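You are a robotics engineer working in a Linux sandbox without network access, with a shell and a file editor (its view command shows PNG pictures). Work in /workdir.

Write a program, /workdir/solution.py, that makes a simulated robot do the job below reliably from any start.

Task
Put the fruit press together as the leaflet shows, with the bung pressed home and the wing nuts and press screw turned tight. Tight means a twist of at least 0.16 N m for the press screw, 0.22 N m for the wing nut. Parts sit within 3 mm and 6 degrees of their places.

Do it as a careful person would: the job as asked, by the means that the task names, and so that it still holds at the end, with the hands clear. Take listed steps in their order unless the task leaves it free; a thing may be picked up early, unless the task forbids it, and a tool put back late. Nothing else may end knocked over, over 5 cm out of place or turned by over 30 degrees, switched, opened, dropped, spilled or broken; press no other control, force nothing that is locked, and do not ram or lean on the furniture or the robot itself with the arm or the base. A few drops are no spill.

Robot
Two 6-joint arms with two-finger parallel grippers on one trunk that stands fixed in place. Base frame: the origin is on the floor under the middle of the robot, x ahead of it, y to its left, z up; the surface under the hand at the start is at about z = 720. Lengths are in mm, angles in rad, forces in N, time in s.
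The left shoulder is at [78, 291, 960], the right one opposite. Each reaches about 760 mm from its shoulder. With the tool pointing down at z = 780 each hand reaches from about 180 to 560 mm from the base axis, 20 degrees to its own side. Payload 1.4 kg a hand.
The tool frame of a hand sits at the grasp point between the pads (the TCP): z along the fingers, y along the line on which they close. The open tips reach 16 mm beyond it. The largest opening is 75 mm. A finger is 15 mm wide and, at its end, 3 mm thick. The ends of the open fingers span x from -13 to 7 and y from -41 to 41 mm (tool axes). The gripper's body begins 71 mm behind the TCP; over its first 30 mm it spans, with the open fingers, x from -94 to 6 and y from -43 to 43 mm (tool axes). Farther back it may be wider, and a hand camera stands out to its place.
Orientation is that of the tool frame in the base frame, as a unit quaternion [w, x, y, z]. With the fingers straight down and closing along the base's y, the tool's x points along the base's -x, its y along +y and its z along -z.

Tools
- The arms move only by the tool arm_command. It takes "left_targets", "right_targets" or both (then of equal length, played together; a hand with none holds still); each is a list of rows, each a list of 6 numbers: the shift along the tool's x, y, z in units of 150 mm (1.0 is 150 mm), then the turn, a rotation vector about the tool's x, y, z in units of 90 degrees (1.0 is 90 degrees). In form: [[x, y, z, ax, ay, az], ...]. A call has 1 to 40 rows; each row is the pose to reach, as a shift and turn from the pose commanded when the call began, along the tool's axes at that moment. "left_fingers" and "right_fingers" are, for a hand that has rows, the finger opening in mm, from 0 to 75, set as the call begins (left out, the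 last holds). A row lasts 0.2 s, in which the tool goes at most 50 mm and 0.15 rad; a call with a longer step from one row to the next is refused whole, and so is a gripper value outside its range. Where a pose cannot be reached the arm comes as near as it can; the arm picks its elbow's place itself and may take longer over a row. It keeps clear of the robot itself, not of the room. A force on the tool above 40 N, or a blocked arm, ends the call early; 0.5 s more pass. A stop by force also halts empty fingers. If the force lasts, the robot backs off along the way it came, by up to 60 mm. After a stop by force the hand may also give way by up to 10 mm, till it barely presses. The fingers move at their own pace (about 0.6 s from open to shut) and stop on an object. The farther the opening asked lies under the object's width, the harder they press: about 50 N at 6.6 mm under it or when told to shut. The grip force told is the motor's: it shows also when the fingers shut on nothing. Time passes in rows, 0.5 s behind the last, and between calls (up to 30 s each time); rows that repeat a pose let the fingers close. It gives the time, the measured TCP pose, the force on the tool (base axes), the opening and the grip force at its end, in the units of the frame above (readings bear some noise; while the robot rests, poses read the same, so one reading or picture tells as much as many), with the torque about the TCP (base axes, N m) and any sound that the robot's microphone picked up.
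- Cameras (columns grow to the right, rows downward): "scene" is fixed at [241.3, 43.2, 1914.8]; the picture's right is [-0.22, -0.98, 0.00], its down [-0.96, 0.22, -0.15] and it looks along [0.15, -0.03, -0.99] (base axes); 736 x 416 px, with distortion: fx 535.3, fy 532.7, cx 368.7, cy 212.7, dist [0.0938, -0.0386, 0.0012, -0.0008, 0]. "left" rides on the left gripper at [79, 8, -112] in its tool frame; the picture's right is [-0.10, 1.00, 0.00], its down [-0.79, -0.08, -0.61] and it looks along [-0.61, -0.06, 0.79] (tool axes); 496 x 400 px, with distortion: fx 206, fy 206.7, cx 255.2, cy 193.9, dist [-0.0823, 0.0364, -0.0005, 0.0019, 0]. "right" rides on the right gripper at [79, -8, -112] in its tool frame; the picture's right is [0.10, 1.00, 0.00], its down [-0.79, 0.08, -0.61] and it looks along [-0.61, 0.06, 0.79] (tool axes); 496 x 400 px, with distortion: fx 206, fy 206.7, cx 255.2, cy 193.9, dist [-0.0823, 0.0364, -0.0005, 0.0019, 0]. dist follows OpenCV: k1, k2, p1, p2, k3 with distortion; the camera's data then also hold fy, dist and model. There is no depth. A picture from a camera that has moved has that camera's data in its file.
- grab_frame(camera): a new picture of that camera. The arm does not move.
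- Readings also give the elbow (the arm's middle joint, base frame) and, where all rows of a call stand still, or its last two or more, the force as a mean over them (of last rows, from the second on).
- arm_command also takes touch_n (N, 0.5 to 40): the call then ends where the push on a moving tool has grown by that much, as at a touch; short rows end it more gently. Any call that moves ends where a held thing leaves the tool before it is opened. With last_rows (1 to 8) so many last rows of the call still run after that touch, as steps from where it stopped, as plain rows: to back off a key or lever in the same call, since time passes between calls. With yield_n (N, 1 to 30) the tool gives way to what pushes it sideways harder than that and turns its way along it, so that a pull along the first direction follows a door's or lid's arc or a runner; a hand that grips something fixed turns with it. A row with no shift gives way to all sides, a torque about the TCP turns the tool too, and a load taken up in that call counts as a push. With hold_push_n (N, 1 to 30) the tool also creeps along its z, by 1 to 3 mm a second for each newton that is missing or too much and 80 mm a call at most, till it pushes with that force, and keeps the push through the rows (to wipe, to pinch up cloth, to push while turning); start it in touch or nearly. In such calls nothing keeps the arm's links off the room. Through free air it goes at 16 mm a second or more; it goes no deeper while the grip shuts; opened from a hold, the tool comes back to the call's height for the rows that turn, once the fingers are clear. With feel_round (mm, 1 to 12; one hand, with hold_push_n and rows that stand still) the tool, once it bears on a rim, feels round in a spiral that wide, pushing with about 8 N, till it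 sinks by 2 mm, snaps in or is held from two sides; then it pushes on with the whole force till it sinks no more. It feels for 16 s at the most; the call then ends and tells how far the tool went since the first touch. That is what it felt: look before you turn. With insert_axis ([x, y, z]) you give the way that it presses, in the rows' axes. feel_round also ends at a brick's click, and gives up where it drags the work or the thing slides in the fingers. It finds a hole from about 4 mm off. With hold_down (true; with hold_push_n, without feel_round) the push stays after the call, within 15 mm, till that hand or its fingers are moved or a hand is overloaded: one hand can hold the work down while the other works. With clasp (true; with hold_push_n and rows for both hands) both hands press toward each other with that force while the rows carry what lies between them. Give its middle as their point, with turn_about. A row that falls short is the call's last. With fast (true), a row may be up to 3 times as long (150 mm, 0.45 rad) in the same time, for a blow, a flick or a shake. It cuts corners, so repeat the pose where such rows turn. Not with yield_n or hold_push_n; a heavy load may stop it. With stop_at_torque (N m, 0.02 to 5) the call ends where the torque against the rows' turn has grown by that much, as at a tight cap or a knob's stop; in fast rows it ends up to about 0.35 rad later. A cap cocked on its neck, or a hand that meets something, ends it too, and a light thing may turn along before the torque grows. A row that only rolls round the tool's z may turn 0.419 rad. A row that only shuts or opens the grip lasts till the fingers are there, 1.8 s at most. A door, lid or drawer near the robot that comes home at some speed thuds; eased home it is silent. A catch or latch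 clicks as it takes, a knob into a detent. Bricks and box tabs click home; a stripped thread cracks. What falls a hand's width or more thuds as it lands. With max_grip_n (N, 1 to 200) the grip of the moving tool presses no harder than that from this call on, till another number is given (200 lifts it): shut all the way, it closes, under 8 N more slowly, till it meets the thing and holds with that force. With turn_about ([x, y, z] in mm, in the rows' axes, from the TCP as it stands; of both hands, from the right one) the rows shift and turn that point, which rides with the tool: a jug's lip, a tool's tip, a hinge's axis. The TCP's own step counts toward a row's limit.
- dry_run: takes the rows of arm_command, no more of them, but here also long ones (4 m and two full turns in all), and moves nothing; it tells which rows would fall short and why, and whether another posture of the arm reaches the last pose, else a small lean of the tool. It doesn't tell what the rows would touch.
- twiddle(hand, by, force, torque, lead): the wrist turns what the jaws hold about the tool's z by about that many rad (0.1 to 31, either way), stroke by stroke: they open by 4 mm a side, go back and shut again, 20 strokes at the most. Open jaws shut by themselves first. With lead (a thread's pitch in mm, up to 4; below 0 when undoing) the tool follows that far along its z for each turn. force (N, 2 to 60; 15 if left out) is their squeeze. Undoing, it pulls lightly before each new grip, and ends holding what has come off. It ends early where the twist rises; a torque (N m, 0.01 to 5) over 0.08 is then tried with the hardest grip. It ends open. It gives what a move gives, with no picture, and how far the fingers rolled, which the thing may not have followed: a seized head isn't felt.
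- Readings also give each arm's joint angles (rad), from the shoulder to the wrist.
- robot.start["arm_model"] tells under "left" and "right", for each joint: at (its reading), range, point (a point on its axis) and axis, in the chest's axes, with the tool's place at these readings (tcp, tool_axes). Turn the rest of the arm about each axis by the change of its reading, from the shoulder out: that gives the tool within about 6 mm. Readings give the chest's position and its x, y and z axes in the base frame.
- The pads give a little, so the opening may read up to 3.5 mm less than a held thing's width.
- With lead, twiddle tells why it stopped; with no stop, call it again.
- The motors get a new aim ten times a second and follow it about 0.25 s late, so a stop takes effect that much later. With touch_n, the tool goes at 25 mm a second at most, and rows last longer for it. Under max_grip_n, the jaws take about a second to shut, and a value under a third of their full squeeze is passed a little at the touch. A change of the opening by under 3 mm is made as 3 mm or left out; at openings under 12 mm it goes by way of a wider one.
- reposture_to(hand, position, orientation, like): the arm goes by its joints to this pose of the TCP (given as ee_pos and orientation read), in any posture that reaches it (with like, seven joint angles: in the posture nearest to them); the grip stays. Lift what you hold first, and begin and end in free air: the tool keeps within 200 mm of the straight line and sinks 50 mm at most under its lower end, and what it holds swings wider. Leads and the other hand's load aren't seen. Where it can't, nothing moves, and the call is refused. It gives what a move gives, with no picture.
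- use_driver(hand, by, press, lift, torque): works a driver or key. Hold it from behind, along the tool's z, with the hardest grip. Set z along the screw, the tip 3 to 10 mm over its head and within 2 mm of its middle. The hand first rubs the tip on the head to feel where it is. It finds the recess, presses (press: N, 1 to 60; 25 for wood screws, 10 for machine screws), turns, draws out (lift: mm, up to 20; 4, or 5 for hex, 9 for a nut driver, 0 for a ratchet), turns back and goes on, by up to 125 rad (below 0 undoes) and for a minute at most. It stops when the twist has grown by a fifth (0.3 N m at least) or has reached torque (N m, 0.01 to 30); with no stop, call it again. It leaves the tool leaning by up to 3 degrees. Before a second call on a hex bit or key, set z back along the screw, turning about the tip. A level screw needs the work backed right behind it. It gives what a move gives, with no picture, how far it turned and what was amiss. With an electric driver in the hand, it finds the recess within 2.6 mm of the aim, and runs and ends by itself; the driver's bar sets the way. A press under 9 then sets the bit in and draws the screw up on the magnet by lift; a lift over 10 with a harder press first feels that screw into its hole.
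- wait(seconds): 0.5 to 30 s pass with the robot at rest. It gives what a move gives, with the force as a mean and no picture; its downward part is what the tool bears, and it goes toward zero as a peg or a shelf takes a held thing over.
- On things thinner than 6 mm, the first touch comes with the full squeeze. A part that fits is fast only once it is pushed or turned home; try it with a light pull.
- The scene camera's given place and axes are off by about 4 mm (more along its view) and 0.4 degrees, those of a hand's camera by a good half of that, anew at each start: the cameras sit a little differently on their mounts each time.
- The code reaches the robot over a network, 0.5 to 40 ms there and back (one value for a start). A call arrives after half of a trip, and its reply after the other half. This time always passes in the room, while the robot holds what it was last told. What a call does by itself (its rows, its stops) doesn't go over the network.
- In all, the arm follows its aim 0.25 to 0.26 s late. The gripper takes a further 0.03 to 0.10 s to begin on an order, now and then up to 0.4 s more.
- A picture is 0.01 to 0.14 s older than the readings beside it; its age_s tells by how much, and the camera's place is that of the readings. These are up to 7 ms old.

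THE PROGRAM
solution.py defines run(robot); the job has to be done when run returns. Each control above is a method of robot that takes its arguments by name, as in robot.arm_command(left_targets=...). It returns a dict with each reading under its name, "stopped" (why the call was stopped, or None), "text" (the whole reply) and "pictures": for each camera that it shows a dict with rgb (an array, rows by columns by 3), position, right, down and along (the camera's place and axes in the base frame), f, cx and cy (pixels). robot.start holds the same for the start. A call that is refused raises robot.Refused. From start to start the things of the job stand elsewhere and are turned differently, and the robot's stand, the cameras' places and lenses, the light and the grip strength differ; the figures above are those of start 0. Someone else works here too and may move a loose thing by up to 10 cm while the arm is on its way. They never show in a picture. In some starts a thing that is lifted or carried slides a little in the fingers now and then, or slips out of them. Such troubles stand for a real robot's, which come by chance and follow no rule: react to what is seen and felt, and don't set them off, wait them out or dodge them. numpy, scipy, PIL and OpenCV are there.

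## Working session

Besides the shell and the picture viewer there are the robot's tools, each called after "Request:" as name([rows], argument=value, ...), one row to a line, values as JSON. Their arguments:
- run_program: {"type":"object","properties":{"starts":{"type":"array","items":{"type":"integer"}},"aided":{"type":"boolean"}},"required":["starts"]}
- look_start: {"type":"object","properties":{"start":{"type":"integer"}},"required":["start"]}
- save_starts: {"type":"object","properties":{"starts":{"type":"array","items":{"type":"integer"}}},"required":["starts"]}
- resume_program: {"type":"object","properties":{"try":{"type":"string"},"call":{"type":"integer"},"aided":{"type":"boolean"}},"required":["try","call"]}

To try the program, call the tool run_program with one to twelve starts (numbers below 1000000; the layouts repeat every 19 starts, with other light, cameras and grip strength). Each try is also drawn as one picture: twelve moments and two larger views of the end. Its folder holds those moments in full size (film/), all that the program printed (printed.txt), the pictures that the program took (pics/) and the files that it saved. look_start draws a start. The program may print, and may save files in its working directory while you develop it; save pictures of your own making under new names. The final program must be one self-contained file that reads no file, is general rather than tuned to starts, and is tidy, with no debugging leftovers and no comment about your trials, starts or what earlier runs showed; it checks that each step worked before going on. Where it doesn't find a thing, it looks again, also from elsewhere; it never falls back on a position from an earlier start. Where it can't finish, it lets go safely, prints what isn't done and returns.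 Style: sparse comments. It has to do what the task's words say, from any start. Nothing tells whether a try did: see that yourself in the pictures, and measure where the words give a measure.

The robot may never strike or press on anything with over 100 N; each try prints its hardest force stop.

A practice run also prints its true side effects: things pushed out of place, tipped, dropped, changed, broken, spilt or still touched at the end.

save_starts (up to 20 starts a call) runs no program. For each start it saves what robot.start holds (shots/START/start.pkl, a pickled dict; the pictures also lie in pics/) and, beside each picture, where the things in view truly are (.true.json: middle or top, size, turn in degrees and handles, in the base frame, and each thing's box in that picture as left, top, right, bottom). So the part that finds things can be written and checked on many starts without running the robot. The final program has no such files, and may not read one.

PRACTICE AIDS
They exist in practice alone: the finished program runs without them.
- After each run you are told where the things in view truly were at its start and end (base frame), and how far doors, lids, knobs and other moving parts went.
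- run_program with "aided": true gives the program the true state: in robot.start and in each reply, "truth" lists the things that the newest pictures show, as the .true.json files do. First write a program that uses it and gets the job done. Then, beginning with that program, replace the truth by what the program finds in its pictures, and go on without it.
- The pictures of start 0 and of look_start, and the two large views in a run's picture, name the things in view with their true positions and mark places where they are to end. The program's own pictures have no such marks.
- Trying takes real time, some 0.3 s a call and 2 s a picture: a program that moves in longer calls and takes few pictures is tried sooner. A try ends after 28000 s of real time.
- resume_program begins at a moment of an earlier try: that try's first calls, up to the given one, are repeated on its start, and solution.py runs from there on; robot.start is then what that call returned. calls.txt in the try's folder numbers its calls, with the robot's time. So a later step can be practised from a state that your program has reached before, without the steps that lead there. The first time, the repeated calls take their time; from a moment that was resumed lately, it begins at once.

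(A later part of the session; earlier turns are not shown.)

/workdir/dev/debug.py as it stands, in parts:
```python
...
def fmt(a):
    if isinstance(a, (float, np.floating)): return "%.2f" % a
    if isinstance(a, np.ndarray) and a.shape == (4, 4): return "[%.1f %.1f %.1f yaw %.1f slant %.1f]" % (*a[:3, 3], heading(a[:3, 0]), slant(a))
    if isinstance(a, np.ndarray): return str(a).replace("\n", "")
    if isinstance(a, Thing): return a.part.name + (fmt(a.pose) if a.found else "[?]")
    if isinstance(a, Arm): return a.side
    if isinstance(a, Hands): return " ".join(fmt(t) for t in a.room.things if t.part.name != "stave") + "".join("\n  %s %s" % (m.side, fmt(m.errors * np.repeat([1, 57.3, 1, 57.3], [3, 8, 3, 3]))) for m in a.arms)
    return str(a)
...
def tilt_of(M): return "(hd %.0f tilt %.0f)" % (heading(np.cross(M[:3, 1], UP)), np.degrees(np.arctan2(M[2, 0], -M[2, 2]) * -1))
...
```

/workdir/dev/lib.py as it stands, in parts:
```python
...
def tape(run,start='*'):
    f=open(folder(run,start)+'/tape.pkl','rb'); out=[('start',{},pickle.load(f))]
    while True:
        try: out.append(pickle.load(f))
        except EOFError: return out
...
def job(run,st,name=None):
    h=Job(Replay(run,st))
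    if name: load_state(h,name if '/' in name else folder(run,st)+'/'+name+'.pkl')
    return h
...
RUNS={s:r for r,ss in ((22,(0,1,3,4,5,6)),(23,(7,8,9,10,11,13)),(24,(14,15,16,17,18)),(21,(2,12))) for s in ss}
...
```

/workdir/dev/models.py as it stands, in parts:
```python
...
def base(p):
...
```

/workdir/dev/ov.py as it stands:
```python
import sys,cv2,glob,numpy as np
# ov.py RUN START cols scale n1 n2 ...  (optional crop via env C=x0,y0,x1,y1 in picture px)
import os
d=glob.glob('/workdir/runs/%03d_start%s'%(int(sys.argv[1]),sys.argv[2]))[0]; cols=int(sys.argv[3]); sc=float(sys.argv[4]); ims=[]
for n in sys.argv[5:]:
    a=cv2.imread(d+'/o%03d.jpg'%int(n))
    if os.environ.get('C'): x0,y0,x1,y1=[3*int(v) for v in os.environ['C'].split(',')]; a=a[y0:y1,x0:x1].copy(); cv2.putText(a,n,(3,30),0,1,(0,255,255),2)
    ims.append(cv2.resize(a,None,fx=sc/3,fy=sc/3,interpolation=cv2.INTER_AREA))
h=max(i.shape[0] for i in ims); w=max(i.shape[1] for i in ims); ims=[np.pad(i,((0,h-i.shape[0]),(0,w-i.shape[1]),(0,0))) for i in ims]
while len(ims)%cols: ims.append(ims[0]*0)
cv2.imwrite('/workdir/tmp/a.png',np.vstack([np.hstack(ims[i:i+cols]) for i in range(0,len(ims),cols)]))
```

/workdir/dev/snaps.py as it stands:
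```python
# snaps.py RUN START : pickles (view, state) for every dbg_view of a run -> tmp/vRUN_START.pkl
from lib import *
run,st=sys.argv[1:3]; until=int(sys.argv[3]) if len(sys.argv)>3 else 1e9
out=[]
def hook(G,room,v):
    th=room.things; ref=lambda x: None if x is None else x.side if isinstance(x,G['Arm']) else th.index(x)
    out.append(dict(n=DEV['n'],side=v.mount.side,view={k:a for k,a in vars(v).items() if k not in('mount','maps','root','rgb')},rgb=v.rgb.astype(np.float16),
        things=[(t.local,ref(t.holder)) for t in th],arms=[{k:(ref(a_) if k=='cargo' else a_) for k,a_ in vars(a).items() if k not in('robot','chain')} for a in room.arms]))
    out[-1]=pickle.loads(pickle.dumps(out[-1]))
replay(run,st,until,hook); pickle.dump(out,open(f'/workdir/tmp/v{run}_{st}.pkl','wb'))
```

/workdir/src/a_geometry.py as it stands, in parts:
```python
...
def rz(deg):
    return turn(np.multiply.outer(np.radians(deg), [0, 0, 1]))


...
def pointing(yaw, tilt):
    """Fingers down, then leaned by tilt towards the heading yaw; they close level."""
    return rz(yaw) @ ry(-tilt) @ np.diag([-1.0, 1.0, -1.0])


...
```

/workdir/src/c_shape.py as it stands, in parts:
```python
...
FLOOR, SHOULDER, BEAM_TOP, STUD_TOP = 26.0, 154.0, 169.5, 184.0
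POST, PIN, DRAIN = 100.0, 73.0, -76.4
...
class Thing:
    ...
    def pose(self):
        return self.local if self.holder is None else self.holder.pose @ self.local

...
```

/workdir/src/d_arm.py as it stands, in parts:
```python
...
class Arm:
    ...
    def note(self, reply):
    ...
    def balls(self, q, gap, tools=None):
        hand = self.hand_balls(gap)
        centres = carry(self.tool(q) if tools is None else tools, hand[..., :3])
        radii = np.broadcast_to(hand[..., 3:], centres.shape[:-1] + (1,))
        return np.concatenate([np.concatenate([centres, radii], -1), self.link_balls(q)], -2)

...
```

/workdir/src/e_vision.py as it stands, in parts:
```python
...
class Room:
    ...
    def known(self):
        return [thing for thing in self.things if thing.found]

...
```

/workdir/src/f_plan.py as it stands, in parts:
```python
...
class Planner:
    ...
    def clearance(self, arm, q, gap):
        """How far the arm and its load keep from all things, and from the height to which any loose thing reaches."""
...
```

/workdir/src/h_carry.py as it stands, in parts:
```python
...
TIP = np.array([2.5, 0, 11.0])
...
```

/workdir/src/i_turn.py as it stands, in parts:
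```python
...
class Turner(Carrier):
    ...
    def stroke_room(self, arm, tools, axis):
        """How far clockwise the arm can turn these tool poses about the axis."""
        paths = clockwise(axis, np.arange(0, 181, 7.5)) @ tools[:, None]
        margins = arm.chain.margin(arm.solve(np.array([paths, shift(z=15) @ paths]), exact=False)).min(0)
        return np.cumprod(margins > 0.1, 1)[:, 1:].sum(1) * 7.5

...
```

```bash
cd /workdir && awk '$2>=346 && $2<=510' runs/043_start2/log.txt | grep -v 'camera\|weigh' | cut -c1-140 | head -100
```

```text
194/41 346 SAVE 16 cross beam
194/41 346 plan wing nut 6.47 carries 2 left tilts (hd 21 tilt 45) (hd 60 tilt 45) width 40.00 to [394.8 280.9 728.4 yaw 150.0 slant 90.0]
197/42 357   alike [25.51  6.07  9.15]
197/42 357   spot wing nut[419.0 -86.6 728.8 yaw 112.1 slant 90.0] 0.65 67 0.43
199/43 359   alike [35.15  3.85  5.87]
199/43 359   spot wing nut[416.8 -87.8 728.8 yaw 111.5 slant 90.0] 0.73 78 0.13
203/43 365   at grasp [-0.64  0.66 -0.65]
204/43 366   on table [0.54 0.29 2.29] 1.68
206/43 368   gap 38.90 40.00 [-1.46  1.25  1.38]
209/44 374   in hand [-0.15  0.23  0.17  0.06 -0.35 -0.41] 0.75 0.75 64
210/44 378   settled [0.89 0.29 0.38]
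211/44 379   lower -2 [ 0.33 -0.99 -0.98] [-3.5 -0.3  5.3]
215/44 385 plan wing nut 3.02 carries 1 left tilts (hd 60 tilt -15) (hd -45 tilt 55) width 40.00 to [400.0 290.0 722.9 yaw 45.0 slant 20.0]
217/45 389   alike [37.09 29.38 28.57]
217/45 389   spot wing nut[393.6 282.4 728.4 yaw 153.5 slant 90.0] 0.72 83 0.47
219/46 391   alike [21.9  25.43 10.38]
219/46 391   spot wing nut[392.6 282.7 728.4 yaw 150.2 slant 90.0] 0.61 82 0.67
219/46 391 FAILED the wing nut lies otherwise
220/46 394 plan wing nut 3.69 carries 1 left tilts (hd 60 tilt -20) (hd -76 tilt 51) width 39.60 to [380.0 -70.0 722.9 yaw 0.0 slant 20.0]
222/47 396   alike [33.29 33.88 29.61]
222/47 396   spot wing nut[393.5 282.5 728.4 yaw 152.2 slant 90.0] 0.71 82 0.60
222/47 396 FAILED the wing nut lies otherwise
222/47 396 plan wing nut 3.02 carries 1 left tilts (hd 62 tilt -15) (hd -45 tilt 55) width 40.00 to [400.0 290.0 722.9 yaw 45.0 slant 20.0]
224/48 398   alike [35.85 28.74 27.84]
224/48 398   spot wing nut[393.9 282.2 728.4 yaw 153.9 slant 90.0] 0.71 83 0.58
226/49 400   alike [23.15 28.1  11.5 ]
226/49 400   spot wing nut[393.1 282.5 728.4 yaw 149.9 slant 90.0] 0.64 82 0.68
226/49 400 FAILED the wing nut lies otherwise
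227/49 403 plan wing nut 3.68 carries 1 left tilts (hd 60 tilt -20) (hd -76 tilt 51) width 39.60 to [380.0 -70.0 722.9 yaw 0.0 slant 20.0]
229/50 404   alike [35.05 31.64 27.33]
229/50 404   spot wing nut[393.1 282.3 728.4 yaw 149.8 slant 90.0] 0.72 79 0.60
231/51 407   alike [31.85 20.81 17.96]
231/51 407   spot wing nut[393.2 282.1 728.5 yaw 150.9 slant 90.0] 0.68 78 0.66
232/51 409   at grasp [-0.89  0.15  0.45]
233/51 410   on table [-1.32 -0.12  0.97] 2.39
235/51 412   gap 37.80 39.60 [-0.35  0.37 -0.17]
238/52 421   in hand [-0.02  0.96  0.55  0.04 -0.56 -0.39] 0.52 0.50 62
239/52 424   settled [-0.64 -0.67 -0.11]
240/52 426   lower -2 [-1.38  1.7  -1.61] [-2.   2.6  3.6]
244/52 432 SAVE 17 cross beam
244/52 432 plan cross beam 2.50 carries 1 left tilts (hd -88 tilt 35) (hd -90 tilt 35) width 32 to [487.4 60.3 874.2 yaw 90.0 slant 0.0]
246/53 434   spot cross beam[274.3 48.2 720.5 yaw 91.9 slant 0.0] 0.89 83 0.67
248/54 437   spot cross beam[273.4 49.5 720.5 yaw 91.9 slant 0.0] 0.85 96 0.61
249/54 439   at grasp [-0.46  0.55 -0.28]
250/54 440   gap 31.60 32 [ 0.53  0.67 -0.67]
253/55 445   in hand [-0.03  1.16 -0.12 -0.1   0.09 -0.36] 0.51 0.24 95
256/56 449   in hand [ 0.11  0.72 -0.02 -0.12  0.09  0.23] 0.61 0.60 93
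256/56 449   off [ 0.04 -1.62  1.91]
258/56 452   settled [ 0.44 -0.07  0.69]
259/56 453   lower 23.31 [  0.15  -0.85 -20.53] [ 0.3  0.1 -0.8]
260/56 455   lower -1.47 [ 0.7  -0.07 -0.76] [1.3 1.6 0.3]
264/57 459 PLACED cross beam[487.5 60.1 874.2 yaw 90.0 slant 0.1] [-0.2  -0.05  0.06 -0.08 -0.01 -0.01] 0.81 89
264/57 459 PLACED cross beam[487.2 60.2 878.5 yaw 90.1 slant 0.5] [-0.04  0.26  4.33 -0.32 -0.38  0.08] 0.30 91
265/57 461 SAVE 18 cross beam
265/57 461 plan wing nut 2.21 carries 1 left tilts (hd -90 tilt 20) (hd -75 tilt 20) width 40.00 to [487.5 160.3 897.2 yaw 15.0 slant 0.0]
267/58 463   alike [36.12  7.74 12.54  9.86  3.12]
267/58 463   spot wing nut[386.8 -67.2 720.0 yaw -8.0 slant 0.0] 0.70 86 0.37
269/59 466   alike [34.33 -1.26 11.01  8.06  5.23]
269/59 466   spot wing nut[384.3 -70.7 720.2 yaw -9.4 slant 0.0] 0.68 85 0.29
275/59 473 STOPPED stopped in row 2 (left hand): the force on the tool passed its limit at 40 N (the readings are from after the stop); the 
276/59 474 FAILED the arm was stopped
277/59 477 plan wing nut 2.86 carries 1 right tilts (hd 66 tilt 45) (hd 60 tilt 45) width 39.60 to [487.5 160.3 897.2 yaw -15.0 slant 0.0]
280/60 486   alike [ 4.11 -6.84 -4.2   7.52 15.51]
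280/60 486   spot wing nut[383.0 -73.2 720.2 yaw 25.5 slant 0.0] 0.51 73 0.27
280/60 486 FAILED the wing nut lies otherwise
280/60 486 plan wing nut 2.19 carries 1 left tilts (hd -64 tilt 40) (hd -90 tilt 40) width 40.00 to [487.5 160.3 897.2 yaw -0.0 slant 0.0]
283/61 496   alike [11.05 -1.19  0.21 33.28 10.75]
283/61 496   spot wing nut[384.0 -72.1 720.3 yaw 39.3 slant 0.0] 0.69 85 0.27
283/61 496 FAILED the wing nut lies otherwise
283/61 496 plan wing nut 2.19 carries 1 left tilts (hd -51 tilt 40) (hd -90 tilt 40) width 40.00 to [487.5 160.3 897.2 yaw -0.0 slant 0.0]
285/62 499   alike [36.93  3.32 12.71 11.73  0.63]
285/62 499   spot wing nut[382.8 -72.8 720.4 yaw 38.8 slant 0.0] 0.71 86 0.28
287/63 501   alike [37.67 14.55 23.31 19.52 10.59]
287/63 501   spot wing nut[382.1 -72.3 720.4 yaw 40.1 slant 0.0] 0.72 85 0.13
290/63 505   at grasp [-0.55 -0.5  -0.16]
291/63 506   on table [ 0.41 -1.58  4.78] 3.23
293/63 508   gap 38.90 40.00 [-0.33 -1.02  3.68]
```

```bash
cd /workdir && cat > dev/t23.py <<'EOF'
from lib import *
h=job(43,2,'s18'); T=tape(43,2); a=h.left
for i in range(268,277):
    n,k,r=T[i]
    if n=='grab_frame': continue
    a.note(r); B=a.balls(a.q,a.gap)
    c=[(round(float(h.room.clearance(B[:-13],[t],floor=False)),1),t.part.name) for t in h.room.known()]
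    print(i,n,fmt(a.pose),tilt_of(a.pose),a.force,np.degrees(a.q),sorted(c)[:3])
EOF
cd dev; python3 t23.py; cd ..;  awk '$2>=224 && $2<=300' runs/043_start6/log.txt | grep -v 'camera\|weigh' | cut -c1-140 | head -40; echo; awk '$2>=1150 && $2<=1215' runs/043_start6/log.txt | grep -v 'camera\|weigh' | cut -c1-140;  echo; awk '$2>=1110 && $2<=1150' runs/043_start7/log.txt | grep -v 'camera\|weigh' | cut -c1-140
```

```text
268 arm_command [388.6 -63.5 765.7 yaw 82.1 slant 159.8] (hd -98 tilt 20) [-0.3  0.2  1.5] [ 47.53  54.16  73.03  36.56  75.9  -51.22] [(10.1, 'wing nut'), (15.1, 'basket cage'), (32.2, 'base')]
270 arm_command [382.6 -66.5 765.6 yaw 80.5 slant 160.2] (hd -99 tilt 20) [0.14 0.22 0.7 ] [ 48.34  54.14  73.02  37.13  75.9  -52.14] [(10.7, 'wing nut'), (16.5, 'basket cage'), (38.8, 'base')]
271 arm_command [383.5 -69.5 766.1 yaw 80.4 slant 159.2] (hd -99 tilt 21) [ 1.04 -1.18  0.34] [ 48.27  54.11  73.07  36.4   75.23 -52.13] [(9.4, 'wing nut'), (14.7, 'basket cage'), (38.5, 'base')]
272 arm_command [383.5 -68.4 765.6 yaw 80.4 slant 159.3] (hd -100 tilt 21) [ 1.42 -1.48 -0.3 ] [ 48.19  54.09  73.21  36.44  75.22 -52.26] [(9.6, 'wing nut'), (14.4, 'basket cage'), (38.2, 'base')]
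273 arm_command [383.1 -65.6 742.8 yaw 80.5 slant 161.0] (hd -99 tilt 19) [-1.4  0.7  3.1] [ 48.62  56.55  73.97  33.79  76.99 -51.85] [(-0.9, 'basket cage'), (4.3, 'wing nut'), (39.0, 'base')]
274 arm_command [383.3 -75.0 741.1 yaw 79.9 slant 159.7] (hd -100 tilt 20) [-0.41 -1.31  2.47] [ 49.15  57.2   73.31  32.46  76.49 -51.62] [(-2.8, 'basket cage'), (2.6, 'wing nut'), (37.3, 'bung')]
275 arm_command [381.0 -72.8 742.4 yaw 80.7 slant 160.1] (hd -99 tilt 20) [-0.4 -0.1 -0.3] [ 49.08  57.04  73.19  33.43  76.3  -51.06] [(-0.2, 'basket cage'), (5.3, 'wing nut'), (39.1, 'bung')]
276 reposture_to [381.3 -73.1 742.6 yaw 80.7 slant 160.0] (hd -99 tilt 20) [ 0.5 -0.5  0.4] [ 49.08  57.02  73.2   33.33  76.3  -51.05] [(-0.3, 'basket cage'), (4.9, 'wing nut'), (39.1, 'bung')]
125/29 224 SAVE 2 basket cage
125/29 224 plan press ram 2.00 carries 1 left tilts (hd -55 tilt 25) (hd -60 tilt 25) width 29.60 to [492.5 10.9 766.3 yaw 0.1 slant 0.0]
127/30 226   spot press ram[369.3 223.1 719.9 yaw 4.7 slant 0.0] 0.84 73 0.68
129/31 229   spot press ram[368.6 223.1 719.9 yaw 4.7 slant 0.0] 0.81 96 0.72
132/31 233   at grasp [-0.63 -0.42 -0.23]
133/31 235   gap 28.90 29.60 [-1.12 -0.77 -0.54]
136/32 241   in hand [-0.28  0.07 -0.45 -0.09  0.54  0.04] 0.58 0.58 83
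138/33 242   in hand [ 0.63  0.18 -0.78 -0.09 -0.36  0.03] 0.63 0.63 83
138/33 242   off [-0.13 -1.04  0.33]
141/33 246   settled [-0.19 -0.38  0.6 ]
142/33 248   lower 64.40 [  0.53  -0.8  -61.62] [ 1.1 -0.1  0. ]
143/33 249   lower 39.62 [  2.82  -1.22 -42.49] [-0.1  0.1  4.2]
144/33 251   lower 20.49 [ -2.45   4.03 -22.6 ] [ 0.6 -0.5 -0.1]
145/33 253   lower 0.60 [-1.11  2.39 -1.51] [0.  0.2 0.4]
146/34 253   in hand [-1.51  0.28 -3.7   0.07  6.04 -0.07] 0.28 0.45 54
151/34 259   lower -2 [ 0.42 -0.04  0.73] [-3.   1.1  0.1]
155/35 263 PLACED press ram[491.8 12.1 767.6 yaw 0.1 slant 0.9] [-0.74  1.28  1.23 -0.76 -0.52  0.  ] 0.73 62
155/35 263 PLACED press ram[492.0 11.0 792.9 yaw 0.1 slant 0.7] [-0.49  0.11 26.57 -0.32  0.59 -0.  ] 0.30 70
155/35 263 FAILED the press ram is not seated
155/35 263 plan press ram 2.00 carries 1 left tilts (hd -45 tilt 41) (hd -45 tilt 40) width 29.60 to [492.5 10.9 766.3 yaw 0.1 slant 0.0]
157/36 265   spot press ram[491.9 12.1 767.4 yaw 0.1 slant 0.5] 0.72 57 0.67
159/37 267   spot press ram[491.9 12.0 767.2 yaw 0.1 slant 1.2] 0.71 59 0.64
161/37 271   at grasp [ 0.37 -0.13  0.45]
162/37 272   gap 28.90 29.60 [ 0.26 -0.21 -0.04]
165/38 276   in hand [-1.12  0.79  0.88  0.4   1.2  -0.43] 0.68 0.61 84
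167/39 277   in hand [-0.21  0.33  0.16  0.02 -0.03 -0.05] 0.68 0.67 84
167/39 277   off [-0.2   0.08  0.31]
167/39 277   settled [-0.2   0.08  0.31]
168/39 279   lower 64.69 [ -1.     1.07 -65.73] [-0.2  0.7  0.3]
169/39 281   lower 43.73 [ -0.69   1.19 -45.06] [-0.7  0.4  0.5]
170/39 283   lower 23.06 [ -2.52   2.35 -42.81] [-5.5  5.3 11.6]
171/39 287   wiggle [  3.99  -2.26 -32.55] [ 2.3 -2.8 -1.1]
172/39 288   lower 10.55 [  0.03   0.82 -10.58] [ 0.6 -0.4 -0.3]
173/39 290   lower -2 [-0.23  0.07  1.81] [ 0.  -0.3 -0.9]
174/40 290   in hand [ 0.14 -0.21 -0.21 -0.1   0.1   0.11] 0.58 0.58 52
178/40 295   lower -2 [-2.38  2.7  -1.49] [-0.2  0.3  3.3]
182/41 299 PLACED press ram[496.1 7.1 766.6 yaw 0.1 slant 0.7] [ 3.61 -3.73  0.31 -0.32 -0.58  0.  ] 0.78 62
182/41 299 PLACED press ram[492.9 11.0 770.2 yaw 0.1 slant 0.4] [ 0.45  0.1   3.89  0.39 -0.08 -0.  ] 0.54 61
182/41 299 FAILED the press ram is not seated
182/41 299 plan press ram 2.00 carries 1 left tilts (hd -30 tilt 26) (hd -30 tilt 25) width 29.60 to [492.5 10.9 766.3 yaw 0.1 slant 0.0]

717/122 1151   gauge wing nut[492.6 -89.1 890.9 yaw -42.1 slant 0.0] 0.68 0.06
719/122 1154   gap 38.80 [ 0.06 -0.39  0.62]
720/122 1156   twist 30.00 0.09 -0.92 38.80
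721/122 1157   twist 60.00 0.06 -1.15 38.80
722/122 1159   twist 90.00 0.09 -1.40 38.80
723/122 1160   twist 97.50 0.05 -1.12 38.80
725/122 1162 STROKE right (hd 42 tilt 25) 16.80
727/123 1165   gauge wing nut[492.6 -89.1 891.0 yaw -138.9 slant 0.0] 0.50 0.33
731/123 1170   gap 15.70 [1.13 1.51 2.73]
732/123 1172   twist 30.00 0.11 -1.12 15.70
733/123 1173   twist 60.00 0.21 -1.67 15.70
734/123 1174   twist 65.00 0.28 -1.85 15.70
735/123 1175   twist 70.00 0.24 -1.50 15.70
736/123 1176   twist 75.00 0.15 -1.40 15.60
737/123 1177   twist 90.00 0.33 -1.95 14.60
739/123 1179 STROKE right (hd 43 tilt 25) 40
741/124 1182   gauge wing nut[492.6 -89.1 889.6 yaw 134.6 slant 0.0] 0.32 0.04
743/124 1186   gap 37.30 [-0.43 -0.32  0.2 ]
744/124 1187 STOPPED stopped in row 3 (right hand): the held thing left the tool; the commanded pose is now the measured one []
745/124 1188 FAILED the arm was stopped
745/124 1188 STROKE right (hd 45 tilt 20) 40
747/125 1189   gauge wing nut[492.6 -89.1 890.7 yaw 134.4 slant 0.0] 0.27 0.06
750/125 1193   gap 7.10 [-0.54 -0.64  0.07]
754/126 1201   gauge wing nut[492.6 -89.1 891.1 yaw -143.8 slant 0.0] 0.52 0.67
754/126 1201 STROKE right (hd 36 tilt 20) 16.80
756/127 1206   gauge wing nut[492.6 -89.1 891.0 yaw -142.6 slant 0.0] 0.63 0.35
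759/127 1210   gap 15.70 [ 1.16 -0.41 -0.17]
760/127 1212   twist 30.00 0.07 -0.90 15.70
761/127 1213   twist 60.00 0.23 -1.83 15.70
762/127 1214   twist 82.50 0.09 -0.96 14.80

696/108 1110   twist 48.00 0.10 -0.68 38.70
697/108 1111   twist 60.00 0.08 -0.61 38.70
698/108 1112   twist 72.00 0.06 -0.58 38.70
699/108 1113   twist 84.00 0.06 -0.66 38.70
700/108 1114   twist 90.00 0.04 -0.40 38.70
702/108 1116 STROKE right (hd 48 tilt 25) 16.80
704/109 1120   gauge wing nut[491.6 -36.5 890.4 yaw -132.1 slant 0.0] 0.56 0.18
706/109 1122   gap 15.80 [ 1.8   0.1  -1.79]
707/109 1123   twist 12.00 0.06 -0.33 15.80
708/109 1124   twist 24.00 0.08 -0.16 15.80
709/109 1125   twist 36.00 0.09 -0.17 15.80
710/109 1126   twist 48.00 0.16 -0.75 15.80
711/109 1127   twist 60.00 0.16 -1.15 15.80
712/109 1128   twist 72.00 0.05 0.06 14.80
713/109 1130   twist 84.00 0.41 -1.71 14.80
714/109 1130   twist 89.00 0.46 -2.21 14.80
715/109 1132   twist 90.00 0.41 -1.81 14.80
717/109 1134 FAILED the way is out of reach
717/109 1134 STROKE right (hd 50 tilt 25) 40
719/110 1137   gauge wing nut[491.6 -36.5 889.5 yaw 141.2 slant 0.0] 0.32 0.04
721/110 1140   gap 36.90 [0.35 0.38 3.04]
725/111 1148   gauge wing nut[491.6 -36.5 893.5 yaw 165.5 slant 0.0] 0.56 0.30
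725/111 1148 STROKE right (hd 76 tilt 30) 40
```

```bash
cd /workdir && awk '$2>=1214 && $2<=1650' runs/043_start6/log.txt | grep -v 'camera\|weigh' | awk '/twist/{printf " %s:%s/%s",int($4),$5,$7; next} /STROKE/{printf "\n%s %s %s %s |",$1,$4,$6,$9; next} /gauge/{printf " G(%s %s f%s)",$7,$9,$12; next} /gap/{printf " gap%s dz%s",$4,$NF; next} {print}' | cut -c1-230; C=150,120,350,320 python3 dev/ov.py 43 6 4 1.8 122 123 124 125 126 127 128 129
```

```text
 82:0.09/14.80
764/127 right 46 40 | G(890.3 135.6 f0.33) gap37.40 dz-0.47] 12:0.48/7.20 G(892.0 -139.8 f0.63)
774/129 right 40 16.80 | G(890.5 -139.5 f0.52) gap15.70 dz] 5:0.03/15.70 10:0.06/15.70 15:0.05/15.70 20:0.08/15.70 25:0.07/15.70 30:0.07/15.70 35:0.06/15.70 40:0.07/15.70 45:0.06/15.70 50:0.12/15.70 55:0.11/15.70 60:0.20/15.70 65:
798/130 right 42 40 | G(889.8 133.2 f0.29) gap7.00 dz-2.79] G(893.6 -134.2 f0.70)
806/132 right 46 16.80 | G(891.1 -134.4 f0.64) gap15.70 dz-0.76] 5:0.07/15.70 10:0.06/15.70 15:0.06/15.70 20:0.04/15.70 25:0.05/15.70 30:0.07/15.70 35:0.04/15.70 40:0.07/15.70 45:0.07/15.70 50:0.07/15.70 55:0.07/15.70 60:0.14/15.7
831/133 right 46 40 | G(890.3 138.3 f0.40) gap7.10 dz] G(894.5 -128.9 f0.62)
839/135 right 51 16.80 | G(892.1 -129.3 f0.41) gap15.70 dz1.12] 5:0.06/15.70 10:0.04/15.70 15:0.03/15.70 20:0.06/15.70 25:0.06/15.70 30:0.09/15.70 35:0.07/15.70 40:0.09/15.70 45:0.05/15.70 50:0.05/15.70 55:0.09/15.70 60:0.04/15.70
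866/136 right 45 40 | G(889.8 135.8 f0.29) gap37.00 dz-0.13] G(892.8 156.9 f0.53)
874/138 right 67 40 | G(889.8 157.4 f0.60) gap38.80 dz2.08] 5:0.37/38.80 10:0.43/38.80 15:0.55/38.80 G(895.1 145.5 f0.54)
886/140 right 56 40 | G(893.5 146.9 f0.29) gap38.80 dz] 5:0.62/38.80 G(893.5 143.5 f0.62)
896/142 right 53 40 | G(890.2 143.9 f0.58) gap38.80 dz-2.57] 5:0.66/38.80 G(895.2 142.0 f0.56)
906/144 right 52 40 | G(893.6 143.2 f0.25) G(893.4 143.0 f0.55)
912/146 right 53 40 | G(890.3 143.3 f0.61) gap38.80 dz-1.39] 5:0.64/38.80 G(891.7 141.7 f0.62)
922/148 right 52 40 | G(891.0 142.8 f0.67) gap38.80 dz0.23] 5:0.70/38.80 G(893.4 141.2 f0.63)
933/150 right 51 40 | G(890.3 141.3 f0.57) gap38.80 dz-0.01] 5:0.72/38.80 G(893.6 140.0 f0.60)
944/152 right 50 40 | G(890.5 140.6 f0.65) gap38.80 dz-2.77] 5:0.72/38.80 G(892.3 139.5 f0.54)
954/154 right 49 40 | G(889.9 139.6 f0.69) gap38.80 dz-0.58] 5:0.73/38.80 G(893.9 140.5 f0.54)
965/156 right 51 40 | G(891.9 143.0 f0.32) gap38.80 dz-1.73] 5:0.64/38.80 G(893.4 138.7 f0.61)
975/158 right 49 40 | G(890.3 139.6 f0.68) gap38.80 dz-2.96] 5:0.70/38.80 G(892.2 138.3 f0.60)
985/160 right 48 40 | G(889.7 138.7 f0.67) gap38.80 dz-1.43] 5:0.71/38.80 G(894.2 139.6 f0.47)
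995/162 right 50 40 | G(892.4 142.0 f0.30) gap38.80 dz-1.62] 5:0.58/38.80 G(893.3 139.3 f0.62)
1005/164 right 49 40 | G(890.3 138.9 f0.65) gap38.80 dz-0.91] 5:0.69/38.80 G(891.4 137.4 f0.53)1015/166 1646 SAVE 20 wing nuts
1015/166 1646 plan press screw 2.20 carries 1 right tilts (hd -90 tilt 35) (hd 30 tilt 35) width 21.60 to [492.5 10.9 863.8 yaw -149.9 slant 0.0]
1017/167 1649   spot press screw[387.8 -316.8 723.4 yaw 89.3 slant 0.1] 0.75 59 0.87
```

View /workdir/tmp/a.png

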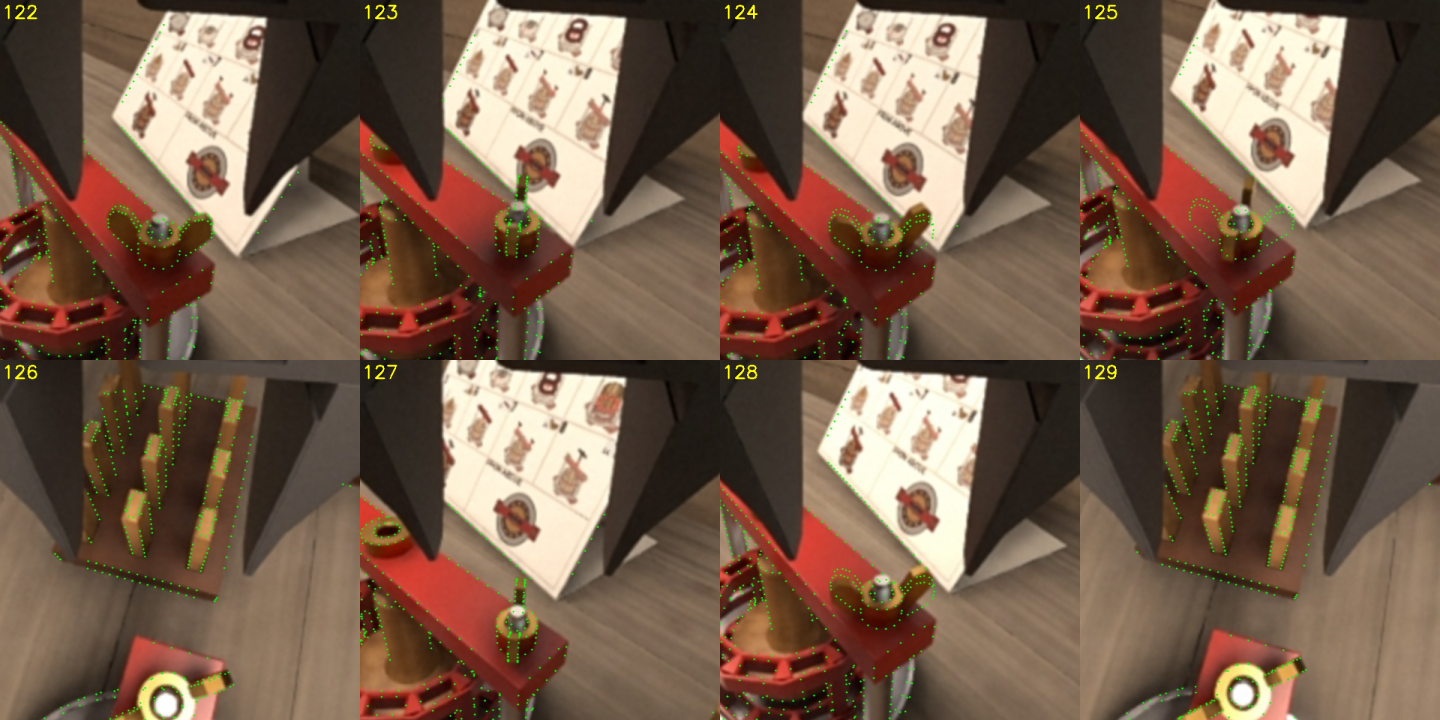

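```bash
cd /workdir && cat > dev/t24.py <<'EOF'
from lib import *
for st in (0,2,6,1):
    h=job(RUNS[st],st,'survey'); nut=h.nuts[0]
    for side in (1,-1):
        rows=[]
        for arm in h.arms:
            row=[]
            for yaw in range(0,180,10):
                P=h.base.pose@pose(rz(yaw),(0,side*POST,BEAM_TOP)); frame=nut.part.twists[0][0]
                g=np.concatenate([frame @ pose(pointing(f, np.arange(-10,56,5.0))) @ pose(p=-TIP) for f in (0,180)])
                row.append(int(h.stroke_room(arm,P@g,P[:3,3]).max()))
            rows.append(row)
        print(int(P[1,3]),' '.join('%3d'%v for v in rows[0]),'|',' '.join('%3d'%v for v in rows[1]), '| min',np.max(rows,0).min())
EOF
cd dev; python3 t24.py
```

```text
204 180 180  60  67  75  90  97 105 120 127 135 150 157 165 180 180 180 180 |   0   0   0   0   0   0   0   0   0   0   0   0   0  15  22  30  45   0 | min 60
4  15  22  37  45  52  67  75  82  97 105 112 127 135 142   0   0   0   7 | 120 135   0   0   0   0   0  15  22  30  45  52  60  75  82  90 105 112 | min 37
159 180  45  60  67  75  90  97 105 120 127 135 150 157 165 180 180 180 180 |  90   0   0   0   0   0   0   0   0   0   7  15  30  37  45  60  67  75 | min 45
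-40  15  22  37  45  52  67  75  82  97 105 112 127   0   0   0   0   0   7 | 135 142   0   0   0   7  15  22  37  45  52  67  75  82  97 105 112 127 | min 37
111  45  37  45  52  67  75  82  97 105 112 127 135 142 157 165 172 180  37 |  97   0   0   0   0   0   0   0   0   7  15  30  37  45  60  67  75  90 | min 37
-88  15  22  30  45  52  60  75  82  90 105 112   0   0   0   0   0   0   0 | 135 150   0   0   0   7  15  30  37  45  60  67  75  90  97 105 120 127 | min 30
60   7  22  30  37  52  60  67  82  90  97 112 120 127 142   0   0   0   0 | 112 120   0   0   0   0   0   0  15  22  30  45  52  60  75  82  90 105 | min 30
-139   0   7  22  30  37  52  60  67  82  90   0   0   0   0   0   0   0   0 | 150 157   0   0   7  22  30  37  45  60  67  75  90  97 105 120 127 135 | min 22
```

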